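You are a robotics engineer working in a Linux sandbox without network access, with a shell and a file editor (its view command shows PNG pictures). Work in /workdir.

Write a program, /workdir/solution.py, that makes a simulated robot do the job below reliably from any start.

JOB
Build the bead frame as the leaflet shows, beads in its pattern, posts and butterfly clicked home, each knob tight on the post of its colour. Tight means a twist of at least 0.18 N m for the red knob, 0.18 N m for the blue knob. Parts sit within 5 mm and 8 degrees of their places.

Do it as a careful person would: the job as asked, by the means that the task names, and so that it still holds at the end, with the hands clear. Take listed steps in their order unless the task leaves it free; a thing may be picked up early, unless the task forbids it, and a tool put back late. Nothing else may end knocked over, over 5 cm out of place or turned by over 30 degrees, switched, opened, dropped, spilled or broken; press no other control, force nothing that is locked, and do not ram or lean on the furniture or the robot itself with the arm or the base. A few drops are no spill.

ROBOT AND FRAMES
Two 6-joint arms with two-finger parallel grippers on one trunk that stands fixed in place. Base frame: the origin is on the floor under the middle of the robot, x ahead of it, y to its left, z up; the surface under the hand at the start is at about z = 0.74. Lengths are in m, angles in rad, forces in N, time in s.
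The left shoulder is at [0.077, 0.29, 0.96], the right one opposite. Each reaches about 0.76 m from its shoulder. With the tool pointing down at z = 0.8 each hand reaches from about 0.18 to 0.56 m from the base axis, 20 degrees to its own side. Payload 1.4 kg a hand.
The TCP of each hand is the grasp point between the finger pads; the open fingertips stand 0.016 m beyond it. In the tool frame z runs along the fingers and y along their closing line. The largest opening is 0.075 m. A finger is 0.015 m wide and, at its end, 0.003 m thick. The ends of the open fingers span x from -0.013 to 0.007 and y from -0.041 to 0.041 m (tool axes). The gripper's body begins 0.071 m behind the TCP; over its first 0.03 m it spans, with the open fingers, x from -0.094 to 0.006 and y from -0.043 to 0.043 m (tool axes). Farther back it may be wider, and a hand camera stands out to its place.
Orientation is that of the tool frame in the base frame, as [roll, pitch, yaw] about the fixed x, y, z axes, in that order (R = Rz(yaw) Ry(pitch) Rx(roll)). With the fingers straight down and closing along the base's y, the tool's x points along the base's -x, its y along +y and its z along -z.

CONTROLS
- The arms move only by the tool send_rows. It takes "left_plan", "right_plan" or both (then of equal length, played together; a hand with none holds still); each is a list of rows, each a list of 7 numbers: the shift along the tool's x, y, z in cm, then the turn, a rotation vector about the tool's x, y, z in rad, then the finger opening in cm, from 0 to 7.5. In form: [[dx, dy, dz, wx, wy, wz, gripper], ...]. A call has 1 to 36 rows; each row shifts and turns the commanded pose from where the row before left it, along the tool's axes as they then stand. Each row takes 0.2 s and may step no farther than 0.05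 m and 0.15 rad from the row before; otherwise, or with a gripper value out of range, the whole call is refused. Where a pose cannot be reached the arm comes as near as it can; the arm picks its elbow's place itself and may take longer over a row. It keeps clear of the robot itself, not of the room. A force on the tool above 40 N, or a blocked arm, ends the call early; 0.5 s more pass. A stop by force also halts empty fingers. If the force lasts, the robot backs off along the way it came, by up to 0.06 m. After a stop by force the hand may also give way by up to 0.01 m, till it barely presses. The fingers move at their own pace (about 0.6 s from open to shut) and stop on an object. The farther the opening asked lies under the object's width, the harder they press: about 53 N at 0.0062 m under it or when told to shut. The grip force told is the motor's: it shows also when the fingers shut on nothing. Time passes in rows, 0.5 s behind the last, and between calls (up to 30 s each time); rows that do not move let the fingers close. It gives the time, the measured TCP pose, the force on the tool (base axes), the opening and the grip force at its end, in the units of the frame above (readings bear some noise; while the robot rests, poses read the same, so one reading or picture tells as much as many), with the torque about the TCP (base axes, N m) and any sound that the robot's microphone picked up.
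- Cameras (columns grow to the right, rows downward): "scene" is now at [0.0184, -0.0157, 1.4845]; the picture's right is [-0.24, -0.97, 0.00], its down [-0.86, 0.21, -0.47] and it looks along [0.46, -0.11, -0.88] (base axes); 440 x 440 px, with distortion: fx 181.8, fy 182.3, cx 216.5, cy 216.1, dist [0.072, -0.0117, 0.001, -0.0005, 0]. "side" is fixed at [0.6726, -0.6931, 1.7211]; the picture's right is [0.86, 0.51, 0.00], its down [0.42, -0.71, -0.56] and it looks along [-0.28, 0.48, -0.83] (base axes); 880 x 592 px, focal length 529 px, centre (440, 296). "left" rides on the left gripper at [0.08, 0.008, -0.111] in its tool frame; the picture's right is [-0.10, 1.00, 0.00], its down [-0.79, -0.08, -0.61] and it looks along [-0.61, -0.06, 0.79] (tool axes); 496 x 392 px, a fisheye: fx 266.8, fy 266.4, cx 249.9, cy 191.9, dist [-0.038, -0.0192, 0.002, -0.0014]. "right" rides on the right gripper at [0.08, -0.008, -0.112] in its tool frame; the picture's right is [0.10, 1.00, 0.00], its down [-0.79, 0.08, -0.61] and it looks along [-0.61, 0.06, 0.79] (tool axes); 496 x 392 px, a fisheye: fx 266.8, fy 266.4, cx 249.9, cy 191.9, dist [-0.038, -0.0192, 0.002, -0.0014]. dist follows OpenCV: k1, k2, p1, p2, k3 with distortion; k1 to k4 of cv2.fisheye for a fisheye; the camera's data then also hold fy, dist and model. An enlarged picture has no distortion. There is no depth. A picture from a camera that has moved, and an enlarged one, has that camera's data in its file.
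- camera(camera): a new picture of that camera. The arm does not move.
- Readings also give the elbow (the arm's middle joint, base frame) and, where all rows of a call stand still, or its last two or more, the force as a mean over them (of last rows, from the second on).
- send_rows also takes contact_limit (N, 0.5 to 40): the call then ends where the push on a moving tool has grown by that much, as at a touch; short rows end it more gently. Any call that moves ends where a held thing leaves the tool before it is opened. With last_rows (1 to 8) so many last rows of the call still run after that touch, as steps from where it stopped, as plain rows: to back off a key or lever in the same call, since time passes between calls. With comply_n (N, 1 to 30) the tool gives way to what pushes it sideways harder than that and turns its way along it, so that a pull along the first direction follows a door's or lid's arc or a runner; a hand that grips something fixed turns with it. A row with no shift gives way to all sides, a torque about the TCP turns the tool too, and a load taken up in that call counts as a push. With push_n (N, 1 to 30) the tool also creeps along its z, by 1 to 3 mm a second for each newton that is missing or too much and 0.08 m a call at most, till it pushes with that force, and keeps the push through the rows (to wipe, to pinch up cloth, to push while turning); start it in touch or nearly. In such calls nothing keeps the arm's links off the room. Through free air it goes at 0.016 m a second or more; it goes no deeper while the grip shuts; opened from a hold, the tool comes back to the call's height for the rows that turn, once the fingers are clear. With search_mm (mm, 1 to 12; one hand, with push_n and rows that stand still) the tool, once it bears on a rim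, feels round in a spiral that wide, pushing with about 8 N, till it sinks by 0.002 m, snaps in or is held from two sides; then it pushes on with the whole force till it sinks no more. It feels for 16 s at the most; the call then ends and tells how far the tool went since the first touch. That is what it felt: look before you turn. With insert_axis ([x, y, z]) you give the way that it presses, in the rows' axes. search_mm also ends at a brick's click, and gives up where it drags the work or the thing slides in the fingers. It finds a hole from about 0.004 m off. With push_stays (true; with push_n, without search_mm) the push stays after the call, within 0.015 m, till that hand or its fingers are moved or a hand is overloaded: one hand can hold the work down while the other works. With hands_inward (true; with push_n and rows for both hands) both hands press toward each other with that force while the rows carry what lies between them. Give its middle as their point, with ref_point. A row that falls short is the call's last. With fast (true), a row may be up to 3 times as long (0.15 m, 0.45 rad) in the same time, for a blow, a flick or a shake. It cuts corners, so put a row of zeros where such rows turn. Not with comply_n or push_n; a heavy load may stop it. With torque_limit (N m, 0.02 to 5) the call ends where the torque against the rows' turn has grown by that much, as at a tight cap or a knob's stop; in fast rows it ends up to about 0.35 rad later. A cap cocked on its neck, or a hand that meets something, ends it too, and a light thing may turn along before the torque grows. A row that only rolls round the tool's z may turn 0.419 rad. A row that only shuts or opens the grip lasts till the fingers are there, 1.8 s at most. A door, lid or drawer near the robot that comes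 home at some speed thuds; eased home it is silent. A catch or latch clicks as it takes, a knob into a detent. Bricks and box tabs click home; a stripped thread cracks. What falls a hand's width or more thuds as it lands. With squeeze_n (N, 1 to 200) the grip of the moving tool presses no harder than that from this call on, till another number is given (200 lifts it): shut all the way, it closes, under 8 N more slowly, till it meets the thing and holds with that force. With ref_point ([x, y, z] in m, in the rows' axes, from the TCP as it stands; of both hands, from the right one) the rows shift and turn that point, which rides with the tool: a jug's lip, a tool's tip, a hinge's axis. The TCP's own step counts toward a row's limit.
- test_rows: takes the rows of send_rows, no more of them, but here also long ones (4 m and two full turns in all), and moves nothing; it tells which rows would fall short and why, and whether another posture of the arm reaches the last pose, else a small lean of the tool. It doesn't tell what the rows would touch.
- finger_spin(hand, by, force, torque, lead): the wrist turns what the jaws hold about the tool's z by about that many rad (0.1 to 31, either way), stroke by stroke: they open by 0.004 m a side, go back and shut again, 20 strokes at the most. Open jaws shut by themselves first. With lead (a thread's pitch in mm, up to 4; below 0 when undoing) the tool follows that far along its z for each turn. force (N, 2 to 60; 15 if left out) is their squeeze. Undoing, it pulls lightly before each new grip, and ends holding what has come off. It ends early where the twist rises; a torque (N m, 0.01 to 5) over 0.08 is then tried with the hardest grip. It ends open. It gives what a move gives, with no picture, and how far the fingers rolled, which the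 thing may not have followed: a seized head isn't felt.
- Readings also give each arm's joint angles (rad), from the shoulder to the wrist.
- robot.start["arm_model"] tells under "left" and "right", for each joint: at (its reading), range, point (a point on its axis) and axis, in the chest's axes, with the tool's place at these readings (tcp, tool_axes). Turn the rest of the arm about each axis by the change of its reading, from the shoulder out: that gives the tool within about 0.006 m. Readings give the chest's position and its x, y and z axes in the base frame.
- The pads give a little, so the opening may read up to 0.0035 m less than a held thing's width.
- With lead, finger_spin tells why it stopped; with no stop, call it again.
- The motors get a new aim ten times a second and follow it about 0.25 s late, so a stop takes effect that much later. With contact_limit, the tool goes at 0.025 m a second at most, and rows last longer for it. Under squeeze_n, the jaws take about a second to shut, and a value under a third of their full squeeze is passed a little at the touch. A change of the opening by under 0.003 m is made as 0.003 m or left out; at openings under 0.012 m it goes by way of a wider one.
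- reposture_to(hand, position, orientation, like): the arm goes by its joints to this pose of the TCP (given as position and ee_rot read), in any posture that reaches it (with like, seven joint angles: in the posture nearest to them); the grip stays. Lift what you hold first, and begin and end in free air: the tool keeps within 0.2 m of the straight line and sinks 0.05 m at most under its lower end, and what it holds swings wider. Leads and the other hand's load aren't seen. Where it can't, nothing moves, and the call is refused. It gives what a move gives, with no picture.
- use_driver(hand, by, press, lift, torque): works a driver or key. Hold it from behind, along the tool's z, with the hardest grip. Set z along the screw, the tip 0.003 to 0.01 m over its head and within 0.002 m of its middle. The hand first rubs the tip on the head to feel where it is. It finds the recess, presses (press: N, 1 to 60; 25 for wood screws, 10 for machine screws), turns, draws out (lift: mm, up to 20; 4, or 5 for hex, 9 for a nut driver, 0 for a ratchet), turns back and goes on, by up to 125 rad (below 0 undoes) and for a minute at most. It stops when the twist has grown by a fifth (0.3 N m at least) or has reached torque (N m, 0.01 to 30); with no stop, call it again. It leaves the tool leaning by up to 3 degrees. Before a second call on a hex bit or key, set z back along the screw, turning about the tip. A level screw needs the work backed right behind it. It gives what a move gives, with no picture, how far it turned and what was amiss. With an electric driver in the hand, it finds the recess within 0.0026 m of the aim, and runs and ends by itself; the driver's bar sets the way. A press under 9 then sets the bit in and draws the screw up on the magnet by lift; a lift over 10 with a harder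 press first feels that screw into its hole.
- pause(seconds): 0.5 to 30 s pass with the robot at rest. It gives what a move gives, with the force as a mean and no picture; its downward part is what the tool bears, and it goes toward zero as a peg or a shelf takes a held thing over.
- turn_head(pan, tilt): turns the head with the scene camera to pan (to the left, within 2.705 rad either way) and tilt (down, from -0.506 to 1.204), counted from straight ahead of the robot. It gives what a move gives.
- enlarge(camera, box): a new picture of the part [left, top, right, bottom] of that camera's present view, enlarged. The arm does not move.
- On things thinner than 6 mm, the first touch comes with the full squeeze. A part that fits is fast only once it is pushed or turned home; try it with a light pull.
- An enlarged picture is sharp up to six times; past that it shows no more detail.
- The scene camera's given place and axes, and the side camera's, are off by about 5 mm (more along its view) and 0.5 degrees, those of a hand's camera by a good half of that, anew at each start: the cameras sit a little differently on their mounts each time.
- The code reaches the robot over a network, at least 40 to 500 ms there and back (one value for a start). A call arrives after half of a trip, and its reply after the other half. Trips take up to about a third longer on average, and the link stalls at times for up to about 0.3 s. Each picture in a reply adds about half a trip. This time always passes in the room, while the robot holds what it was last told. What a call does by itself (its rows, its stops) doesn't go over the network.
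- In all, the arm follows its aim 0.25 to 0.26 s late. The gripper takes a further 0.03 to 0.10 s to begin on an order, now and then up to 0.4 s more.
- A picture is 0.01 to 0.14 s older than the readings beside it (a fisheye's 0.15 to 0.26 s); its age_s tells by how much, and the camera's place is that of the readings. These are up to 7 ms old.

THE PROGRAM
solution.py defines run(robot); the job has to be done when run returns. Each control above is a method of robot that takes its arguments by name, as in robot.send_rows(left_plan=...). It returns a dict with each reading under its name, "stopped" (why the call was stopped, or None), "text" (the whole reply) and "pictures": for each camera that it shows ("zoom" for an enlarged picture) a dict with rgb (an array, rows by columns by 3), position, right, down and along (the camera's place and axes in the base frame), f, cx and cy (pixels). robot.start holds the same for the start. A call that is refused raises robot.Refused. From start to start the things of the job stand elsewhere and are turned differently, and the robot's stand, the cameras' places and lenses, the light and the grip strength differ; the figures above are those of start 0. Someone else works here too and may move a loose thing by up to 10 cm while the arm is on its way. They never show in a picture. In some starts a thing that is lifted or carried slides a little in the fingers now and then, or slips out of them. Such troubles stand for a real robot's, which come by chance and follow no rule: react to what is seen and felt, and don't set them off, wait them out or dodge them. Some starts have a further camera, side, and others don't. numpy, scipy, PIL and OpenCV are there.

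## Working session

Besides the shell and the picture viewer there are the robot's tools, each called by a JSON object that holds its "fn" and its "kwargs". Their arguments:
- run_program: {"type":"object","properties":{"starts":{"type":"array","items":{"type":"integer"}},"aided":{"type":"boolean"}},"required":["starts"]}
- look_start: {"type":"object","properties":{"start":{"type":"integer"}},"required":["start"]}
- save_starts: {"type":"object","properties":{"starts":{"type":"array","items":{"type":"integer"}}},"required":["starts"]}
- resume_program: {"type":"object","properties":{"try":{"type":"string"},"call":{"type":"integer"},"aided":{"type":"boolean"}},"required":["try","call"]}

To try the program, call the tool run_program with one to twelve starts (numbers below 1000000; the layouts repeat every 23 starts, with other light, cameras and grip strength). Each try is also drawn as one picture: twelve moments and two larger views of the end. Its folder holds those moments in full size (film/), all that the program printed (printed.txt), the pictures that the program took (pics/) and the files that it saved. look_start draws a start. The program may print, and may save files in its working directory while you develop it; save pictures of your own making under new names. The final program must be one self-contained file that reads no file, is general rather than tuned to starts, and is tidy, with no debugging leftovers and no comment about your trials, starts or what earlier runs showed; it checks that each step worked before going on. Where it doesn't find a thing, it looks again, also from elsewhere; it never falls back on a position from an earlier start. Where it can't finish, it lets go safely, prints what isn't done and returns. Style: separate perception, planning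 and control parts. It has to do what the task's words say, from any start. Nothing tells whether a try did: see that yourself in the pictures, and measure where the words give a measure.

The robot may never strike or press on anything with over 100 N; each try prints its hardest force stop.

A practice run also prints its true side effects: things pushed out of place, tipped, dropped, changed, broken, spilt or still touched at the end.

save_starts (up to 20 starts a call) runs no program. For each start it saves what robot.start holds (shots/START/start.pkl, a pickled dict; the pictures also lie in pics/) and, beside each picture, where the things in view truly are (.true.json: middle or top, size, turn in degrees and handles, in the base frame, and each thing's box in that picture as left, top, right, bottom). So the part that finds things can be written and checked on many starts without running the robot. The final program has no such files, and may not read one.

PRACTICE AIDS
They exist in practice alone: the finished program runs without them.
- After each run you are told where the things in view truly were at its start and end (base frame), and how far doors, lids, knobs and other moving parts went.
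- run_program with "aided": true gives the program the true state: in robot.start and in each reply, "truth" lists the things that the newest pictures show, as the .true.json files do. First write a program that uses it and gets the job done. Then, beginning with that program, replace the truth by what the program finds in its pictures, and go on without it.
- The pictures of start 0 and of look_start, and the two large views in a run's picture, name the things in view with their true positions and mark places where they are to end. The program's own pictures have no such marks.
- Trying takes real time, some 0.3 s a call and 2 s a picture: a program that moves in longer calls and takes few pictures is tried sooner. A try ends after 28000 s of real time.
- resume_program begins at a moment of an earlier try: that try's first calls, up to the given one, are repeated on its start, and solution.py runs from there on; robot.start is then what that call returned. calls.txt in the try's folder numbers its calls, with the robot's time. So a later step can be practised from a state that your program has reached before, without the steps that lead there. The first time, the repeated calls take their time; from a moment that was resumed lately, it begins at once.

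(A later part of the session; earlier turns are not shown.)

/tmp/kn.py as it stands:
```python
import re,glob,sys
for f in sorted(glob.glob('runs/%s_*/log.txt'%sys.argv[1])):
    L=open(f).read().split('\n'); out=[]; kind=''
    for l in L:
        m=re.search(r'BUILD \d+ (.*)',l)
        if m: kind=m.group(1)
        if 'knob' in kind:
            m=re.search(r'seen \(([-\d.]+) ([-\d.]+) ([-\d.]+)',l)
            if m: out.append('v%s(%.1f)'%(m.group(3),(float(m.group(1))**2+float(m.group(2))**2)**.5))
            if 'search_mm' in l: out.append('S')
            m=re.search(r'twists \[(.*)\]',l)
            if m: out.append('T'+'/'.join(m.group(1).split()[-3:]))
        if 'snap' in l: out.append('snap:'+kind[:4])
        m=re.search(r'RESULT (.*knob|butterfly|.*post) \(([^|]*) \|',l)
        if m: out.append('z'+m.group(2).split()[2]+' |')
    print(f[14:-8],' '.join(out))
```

```bash
cd /workdir; cp /tmp/clean_051.py solution.py; for r in runs/054_*; do echo $r; grep "PRINT\|STOP\|real \|LEARNED\|SLID\|spot\|search\|made sure" $r/log.txt | cut -c1-200; grep -c STOP $r/trace.txt; done; python3 /tmp/kn.py 054 | cut -c1-220
```

```text
runs/054_start208
[354 561s] LEARNED [-2.0839 -0.973   3.5524]
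[374 584s] LEARNED [ 6.8752  3.1938 -8.    ]
[653 964s] PRINT Trouble: the left hand has missed the drum.
[799 1162s] LEARNED [ 0.285   0.0088 -0.4599]
[1562 2256s] PRINT The bead frame is built.
[1562 2256s] real 2099 cpu 145
0
runs/054_start211
[880 1044s]   call send_rows right {'push_n': 8, 'search_mm': 4} F [-3.0, -3.7, 9.6] w 0.0333 the right tool went since the first touch: [0.0003, -0.0002, -0.0002]
[885 1045s] LEARNED [ 0.1613 -0.4355 -1.0057]
[912 1082s]   call send_rows right {'push_n': 8, 'search_mm': 4} F [0.8, 2.1, 13.4] w 0.0318 the right tool went since the first touch: [0.0002, 0.0004, -0.0033]
[1468 1825s] PRINT The bead frame is built.
[1468 1825s] real 1909 cpu 141
1
runs/054_start215
[637 744s] PRINT Trouble: a pose is out of the right arm's reach.
[846 984s]   call send_rows right {'push_n': 8, 'search_mm': 4} F [2.2, -0.2, 13.1] w 0.0315 the right tool went since the first touch: [0.0001, 0.0006, 0.0002]
[851 986s] LEARNED [0.0796 0.0875 0.2139]
[875 1021s]   call send_rows right {'push_n': 8, 'search_mm': 4} F [1.6, -3.5, 12.1] w 0.0315 the right tool went since the first touch: [0.0006, 0.0, 0.0001]
[880 1023s] LEARNED [-0.025  -0.0311 -0.0571]
[908 1053s]   call send_rows right {'push_n': 8, 'search_mm': 4} F [4.4, -3.3, 6.0] w 0.0315 the right tool went since the first touch: [-0.0016, 0.0011, -0.0054] / stopped in row 5 (right hand): it s
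[1460 1787s] PRINT The bead frame is built.
[1460 1787s] real 2029 cpu 170
2
runs/054_start240
[84 113s] spot  
[96 123s] search 
[927 975s]   call send_rows right {'push_n': 8, 'search_mm': 4} F [-2.4, -2.2, 6.6] w 0.0336 the right tool went since the first touch: [0.0005, -0.0004, -0.0029]
[1448 1594s] PRINT The bead frame is built.
[1448 1594s] real 1818 cpu 156
0
208 snap:red  z0.0 | snap:blue z0.0 | v7.2(1.6) T0.27/0.26/0.47 z0.4 | v6.8(1.1) T0.16/0.36/0.46 z-0.0 | snap:butt z1.1 |
211 snap:red  z-0.0 | snap:blue z-0.0 | v11.1(1.3) S v11.0(2.0) v12.1(1.6) S v6.2(1.9) T0.21/0.29/0.53 z-0.0 | v6.4(1.0) T0.26/0.33/0.46 z-0.1 | snap:butt z-0.9 |
215 snap:red  z-0.0 | snap:blue z-0.0 | v12.6(2.3) S v12.2(2.8) v11.6(1.6) S v11.7(3.2) v11.5(1.6) S v6.9(1.6) T0.31/0.37/0.48 z0.4 | v5.8(0.9) T0.29/0.36/0.46 z-0.1 | snap:butt z0.9 |
240 snap:red  z-0.0 | snap:blue z-0.0 | v11.5(0.8) S v6.0(1.4) T0.22/0.42/0.5 z0.4 | v6.6(2.2) T0.26/0.32/0.5 z0.4 | snap:butt z2.1 |
```

```bash
cd /workdir; awk -F'[][ ]' '$2>=622 && $2<=660' runs/054_start215/log.txt | cut -c1-200; echo; awk -F'[][ ]' '$2>=625 && $2<=690' runs/054_start208/log.txt | cut -c1-200; echo; awk -F'[][ ]' '$2>=20 && $2<=130' runs/054_start240/log.txt | grep -v "unmoved" | cut -c1-330
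```

```text
[623 726s]   refine base 3 (-0.6 0.1 0.9 | 0.1 0.3 0.0) sup 0.99 mer 0.98 n 450 z 0.7394
[624 726s]   fit ball 1 (0.8 0.8 0.0 | 0.0 -0.0 -1.7) sup 1.00 mer 1.00 n 123
[624 726s] RESULT ball (0.8 0.8 0.0 | 0.0 0.0 0.0)
[624 726s] CHECKPOINT built 12
[624 726s] BUILD 12 red post
[624 726s] empty_hand
[624 726s]   plan right red post [ 0.435 -0.63   0.842] slant 20 cost 0.2 to [ 0.338 -0.475  0.762]
[624 726s] take right
[629 736s]   fit red post 1 (7.2 -16.4 4.4 | -0.5 0.4 -4.9) sup 0.95 mer 0.92 n 83
[632 738s]   fit red post 1 (0.6 -3.0 -0.6 | -0.0 0.2 -1.7) sup 1.00 mer 1.00 n 68
[636 742s]   gripping (-0.1 0.4 0.5 | -0.1 0.3 -0.2)
[637 744s] PRINT Trouble: a pose is out of the right arm's reach.
[637 744s] recover
[638 746s] look_again
[649 756s]   fit base 1 (0.6 0.2 0.2 | -0.0 0.0 0.1) sup 0.61 mer 0.62 n 448
[649 756s]   fit base 1 (0.6 0.2 0.2 | -0.0 0.0 0.1) sup 0.61 mer 0.62 n 448
[649 756s]   fit base 1 (0.6 0.2 0.2 | 0.0 0.0 -11.8) sup 0.61 mer 0.62 n 449
[649 756s]   fit base 1 (0.6 0.2 0.2 | -0.0 0.0 12.1) sup 0.61 mer 0.62 n 448
[649 756s]   fit base 1 (-0.9 -0.2 -0.1 | -0.0 0.0 -3.8) sup 0.21 mer 0.20 n 407
[649 756s]   fit base 1 (-0.6 -0.5 -0.2 | -0.0 -0.0 -0.3) sup 0.20 mer 0.18 n 482
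[649 756s]   fit base 1 (-1.3 -0.1 -0.1 | 0.0 0.0 1.9) sup 0.16 mer 0.15 n 382
[649 756s]   fit base 1 (-0.2 -0.5 -0.1 | 0.0 -0.0 5.4) sup 0.18 mer 0.17 n 489
[649 756s]   fit base 1 (1.1 2.0 0.2 | -0.0 0.0 -0.4) sup 0.61 mer 0.62 n 449
[649 756s]   fit base 1 (1.0 1.8 0.1 | 0.0 -0.0 -0.4) sup 0.49 mer 0.51 n 441
[649 756s]   fit base 1 (-1.6 18.3 -0.3 | -0.0 0.0 1.5) sup 0.12 mer 0.11 n 228
[649 756s]   fit base 1 (11.4 -5.2 0.0 | 0.0 -0.0 0.6) sup 0.14 mer 0.14 n 212
[649 756s]   fit base 1 (-1.5 -41.2 -0.0 | -0.0 -0.0 -0.5) sup 0.09 mer 0.09 n 469
[649 756s]   fit base 1 (-4.0 -42.2 0.4 | -0.0 0.1 2.5) sup 0.25 mer 0.24 n 472
[649 756s]   fit base 1 (0.7 76.9 0.0 | -0.0 -0.0 -0.3) sup 0.13 mer 0.12 n 402
[649 756s]   fit base 1 (0.6 70.9 0.0 | 0.0 0.0 -0.2) sup 0.18 mer 0.16 n 394
[649 756s]   gone [('blue post', [0.439, -0.69, 0.842]), ('stand', [0.449, -0.7, 0.755])] new [('stand', [0.456, -0.726, 0.755], 0, np.float64(0.64))] missing ['blue post'] base [ 0.3401 -0.34  ] 89.6
[649 756s] BUILD 12 red post
[651 756s]   fit red post 1 (5.2 -1.2 0.5 | 0.1 -0.8 -0.1) sup 0.97 mer 0.96 n 68
[652 756s]   refine red post 1 (0.5 -0.2 0.1 | -0.4 -0.7 0.0) sup 1.00 mer 1.00 n 179 z 0.8965
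[652 756s] hover right red post
[654 774s]   fit red post 1 (0.2 -1.6 -0.1 | -0.5 -0.1 0.0) sup 1.00 mer 1.00 n 52
[655 774s]   refine red post 1 (-0.0 2.0 0.1 | 0.9 -0.0 -0.0) sup 1.00 mer 1.00 n 168 z 0.7990
[656 774s]   fit base 1 (-1.3 -2.8 -1.6 | 0.1 0.2 0.0) sup 1.00 mer 1.00 n 143
[657 774s]   refine base 1 (-0.0 0.0 -0.1 | -0.1 0.0 -0.0) sup 0.99 mer 1.00 n 166 z 0.7382
[658 774s]   head view (1.7 2.2 0.8 | -0.0 -0.0 0.1) 0.87 186.0
[659 774s]   fit red post 2 (0.2 0.7 0.3 | 1.2 -0.1 -0.0) sup 1.00 mer 1.00 n 84
[660 774s]   refine red post 2 (-0.3 0.3 0.2 | 0.1 0.1 0.0) sup 1.00 mer 1.00 n 186 z 0.7996

[625 920s]   fit rod 1 (0.0 -0.0 -0.0 | 0.1 -0.4 -0.0) sup 0.97 mer 0.97 n 68
[629 926s]   refine base 2 (0.2 -0.1 -0.0 | -0.1 0.0 -0.1) sup 0.94 mer 0.94 n 461 z 0.7391
[629 926s]   miss (-1.1 -1.1 84.2 | -0.0 0.2 0.2)
[633 928s]   refine base 2 (-0.4 -0.0 0.3 | -0.1 -0.0 0.1) sup 0.95 mer 0.95 n 447 z 0.7394
[633 928s]   miss (-0.2 -0.4 78.5 | 0.0 0.3 -0.2)
[634 934s]   bear (-0.8 -0.0 54.3 | 0.0 0.0 0.0)
[635 937s]   release (-0.1 0.9 2.0 | 0.0 0.0 0.0) 0.0
[638 940s]   fit base 1 (0.0 1.0 0.3 | -0.2 -0.0 0.0) sup 0.93 mer 0.92 n 144
[640 940s]   refine base 2 (-0.3 -0.2 -0.7 | 0.1 0.2 0.0) sup 0.95 mer 0.95 n 432 z 0.7396
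[641 940s]   fit cube 1 (0.3 0.9 -1.3 | 0.1 -0.1 0.6) sup 0.98 mer 0.97 n 143
[641 940s] RESULT cube (0.2 0.8 -1.3 | 0.0 0.0 0.0)
[641 940s] CHECKPOINT built 10
[641 940s] BUILD 10 drum
[641 940s] empty_hand
[641 940s]   plan left drum [0.747 0.267 0.757] slant 55 cost 4.5 to [0.338 0.019 0.854]
[641 940s] take left
[646 955s]   fit drum 1 (8.6 3.7 -1.1 | -0.2 -0.0 1.8) sup 0.82 mer 0.80 n 128
[646 955s]   fit drum 1 (9.9 2.9 -1.6 | -0.3 -0.1 -1.7) sup 0.82 mer 0.79 n 127
[649 958s]   fit drum 1 (1.2 -3.3 -2.2 | 0.0 0.0 0.1) sup 0.85 mer 0.85 n 126
[653 964s]   gripping (-8.3 -0.8 -2.2 | 0.0 0.3 0.0)
[653 964s] PRINT Trouble: the left hand has missed the drum.
[653 964s] recover
[654 965s] look_again
[667 984s]   fit base 1 (1.8 -0.2 0.1 | -0.0 -0.0 -0.1) sup 0.74 mer 0.75 n 453
[667 984s]   gone [] new [] missing [] base [0.3394 0.0187] 90.2
[667 984s] BUILD 10 drum
[667 984s] empty_hand
[667 984s] rake_into_reach drum
[671 996s]   fit drum 1 (0.8 3.7 -3.0 | 0.0 0.0 0.2) sup 0.98 mer 0.98 n 140
[671 996s]   rake drum [0.758 0.271 0.755] 47 [ 0.0271 -0.0136  0.0415] [-0.0715  0.0359 -0.    ]
[684 1010s]   fit drum 1 (-10.5 0.8 -1.4 | 0.1 -0.2 0.0) sup 1.00 mer 1.00 n 104
[684 1010s]   plan left drum [0.676 0.308 0.756] slant 35 cost 1.8 to [0.339 0.019 0.854]
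[684 1010s] take left
[689 1022s]   fit drum 1 (-0.4 -1.5 -1.2 | 0.2 -0.0 -0.9) sup 1.00 mer 1.00 n 158

[22 23s] calibrate 
[71 95s]   calibrated 13 ('left', [-0.1, -0.3, -0.4, 0.5, -0.8, -1.5], [3.0, 0.0, -3.0]) ('right', [0.3, 0.2, -0.2, 5.7, -0.1, 2.2], [25.0, -3.0, -2.0])
[71 95s] look_again
[84 113s]   fit base 1 (0.1 -0.2 -0.0 | 0.0 -0.0 0.0) sup 0.95 mer 0.94 n 224
[84 113s]   gone [] new [] missing ['red knob'] base [ 0.4788 -0.1455] -92.7
[84 113s] spot  
[96 123s] search 
[101 133s] set_up_base
[101 133s] empty_hand
[101 133s]   plan right rail [ 0.297 -0.395  0.754] slant 10 cost 2.4 to [ 0.4  -0.7   0.74]
[101 133s] take right
[104 139s]   fit rail 1 (-0.5 -2.3 3.1 | -0.2 -0.0 -0.3) sup 1.00 mer 0.99 n 263
[106 139s]   refine rail 2 (-0.0 0.6 -0.7 | -0.1 -0.0 0.1) sup 1.00 mer 1.00 n 381 z 0.7424
[109 141s]   fit rail 1 (0.2 -0.5 1.6 | -0.1 0.0 0.1) sup 1.00 mer 0.99 n 249
[111 141s]   refine rail 2 (-0.1 0.3 -0.1 | -0.1 -0.0 -0.0) sup 0.99 mer 0.99 n 376 z 0.7425
[115 145s]   gripping (-0.2 0.9 0.7 | -0.1 -0.0 0.0)
[117 148s] put_down right 
[119 152s]   fit rail 1 (1.7 0.6 0.6 | 0.0 -0.3 -0.0) sup 1.00 mer 1.00 n 172
[122 152s]   refine rail 3 (-0.7 0.1 -0.0 | 0.2 0.1 -0.0) sup 0.99 mer 0.99 n 310 z 0.7709
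[125 156s]   putting (0.9 0.4 9.0 | 0.1 -0.1 0.1)
```

```bash
cd /workdir && cat build.sh && ./build.sh && wc -l solution.py && awk 'length>126' solution.py | head && python3 -m py_compile solution.py && grep -n "log(" solution.py | head; grep -n -i -E "start [0-9]|run 0|trial|TODO|debug|truth" solution.py | head -20
```

```text
#!/bin/bash
# ./build.sh [dev files] [runs/X/ckNNNN.pkl]: joins src/*.py into solution.py (and dev/sol.py for offline tests)
cd /workdir
python3 - "$@" <<'PY'
import sys,glob,base64,zlib
s='\n\n'.join(open(f).read().rstrip('\n')+'\n' for f in sorted(glob.glob('src/*.py')))
open('dev/sol.py','w').write(s)
if not sys.argv[1:]: s=''.join(l for l in s.splitlines(True) if not l.lstrip().startswith('log('))
if sys.argv[1:]!=['-n']:
    for f in sys.argv[1:]:
        if f.endswith('.pkl'): s+=f"\nRESUME=({base64.b64encode(zlib.compress(open(f,'rb').read()))!r},{int(f[-8:-4])})\n"
        else: s+='\n\n'+open(f).read()
    open('solution.py','w').write(s)
    compile(s,'solution.py','exec')
PY
3062 solution.py
965:    shade, seen = np.log(level_map(view, view.rgb, TABLE) + 8), level_map(view, view.valid, TABLE) > 0.99
2298:            todo = lookouts(self.room(arm), apply(base.pose, base.shape.skin[::25]), self.others(base), count)
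2299:            while todo:
2300:                joints = todo.pop(int(np.argmin([np.abs(joints - arm.joints).max() for joints in todo])))
```

```bash
cd /workdir; ls
```

```text
__pycache__
build.sh
dev
pics
runs
shots
solution.py
src
start0
survey.py
```

```bash
cd /workdir && cp solution.py /tmp/clean_055.py && rm -rf /tmp/src_055 && cp -r src /tmp/src_055
```

```text
(no output)
```

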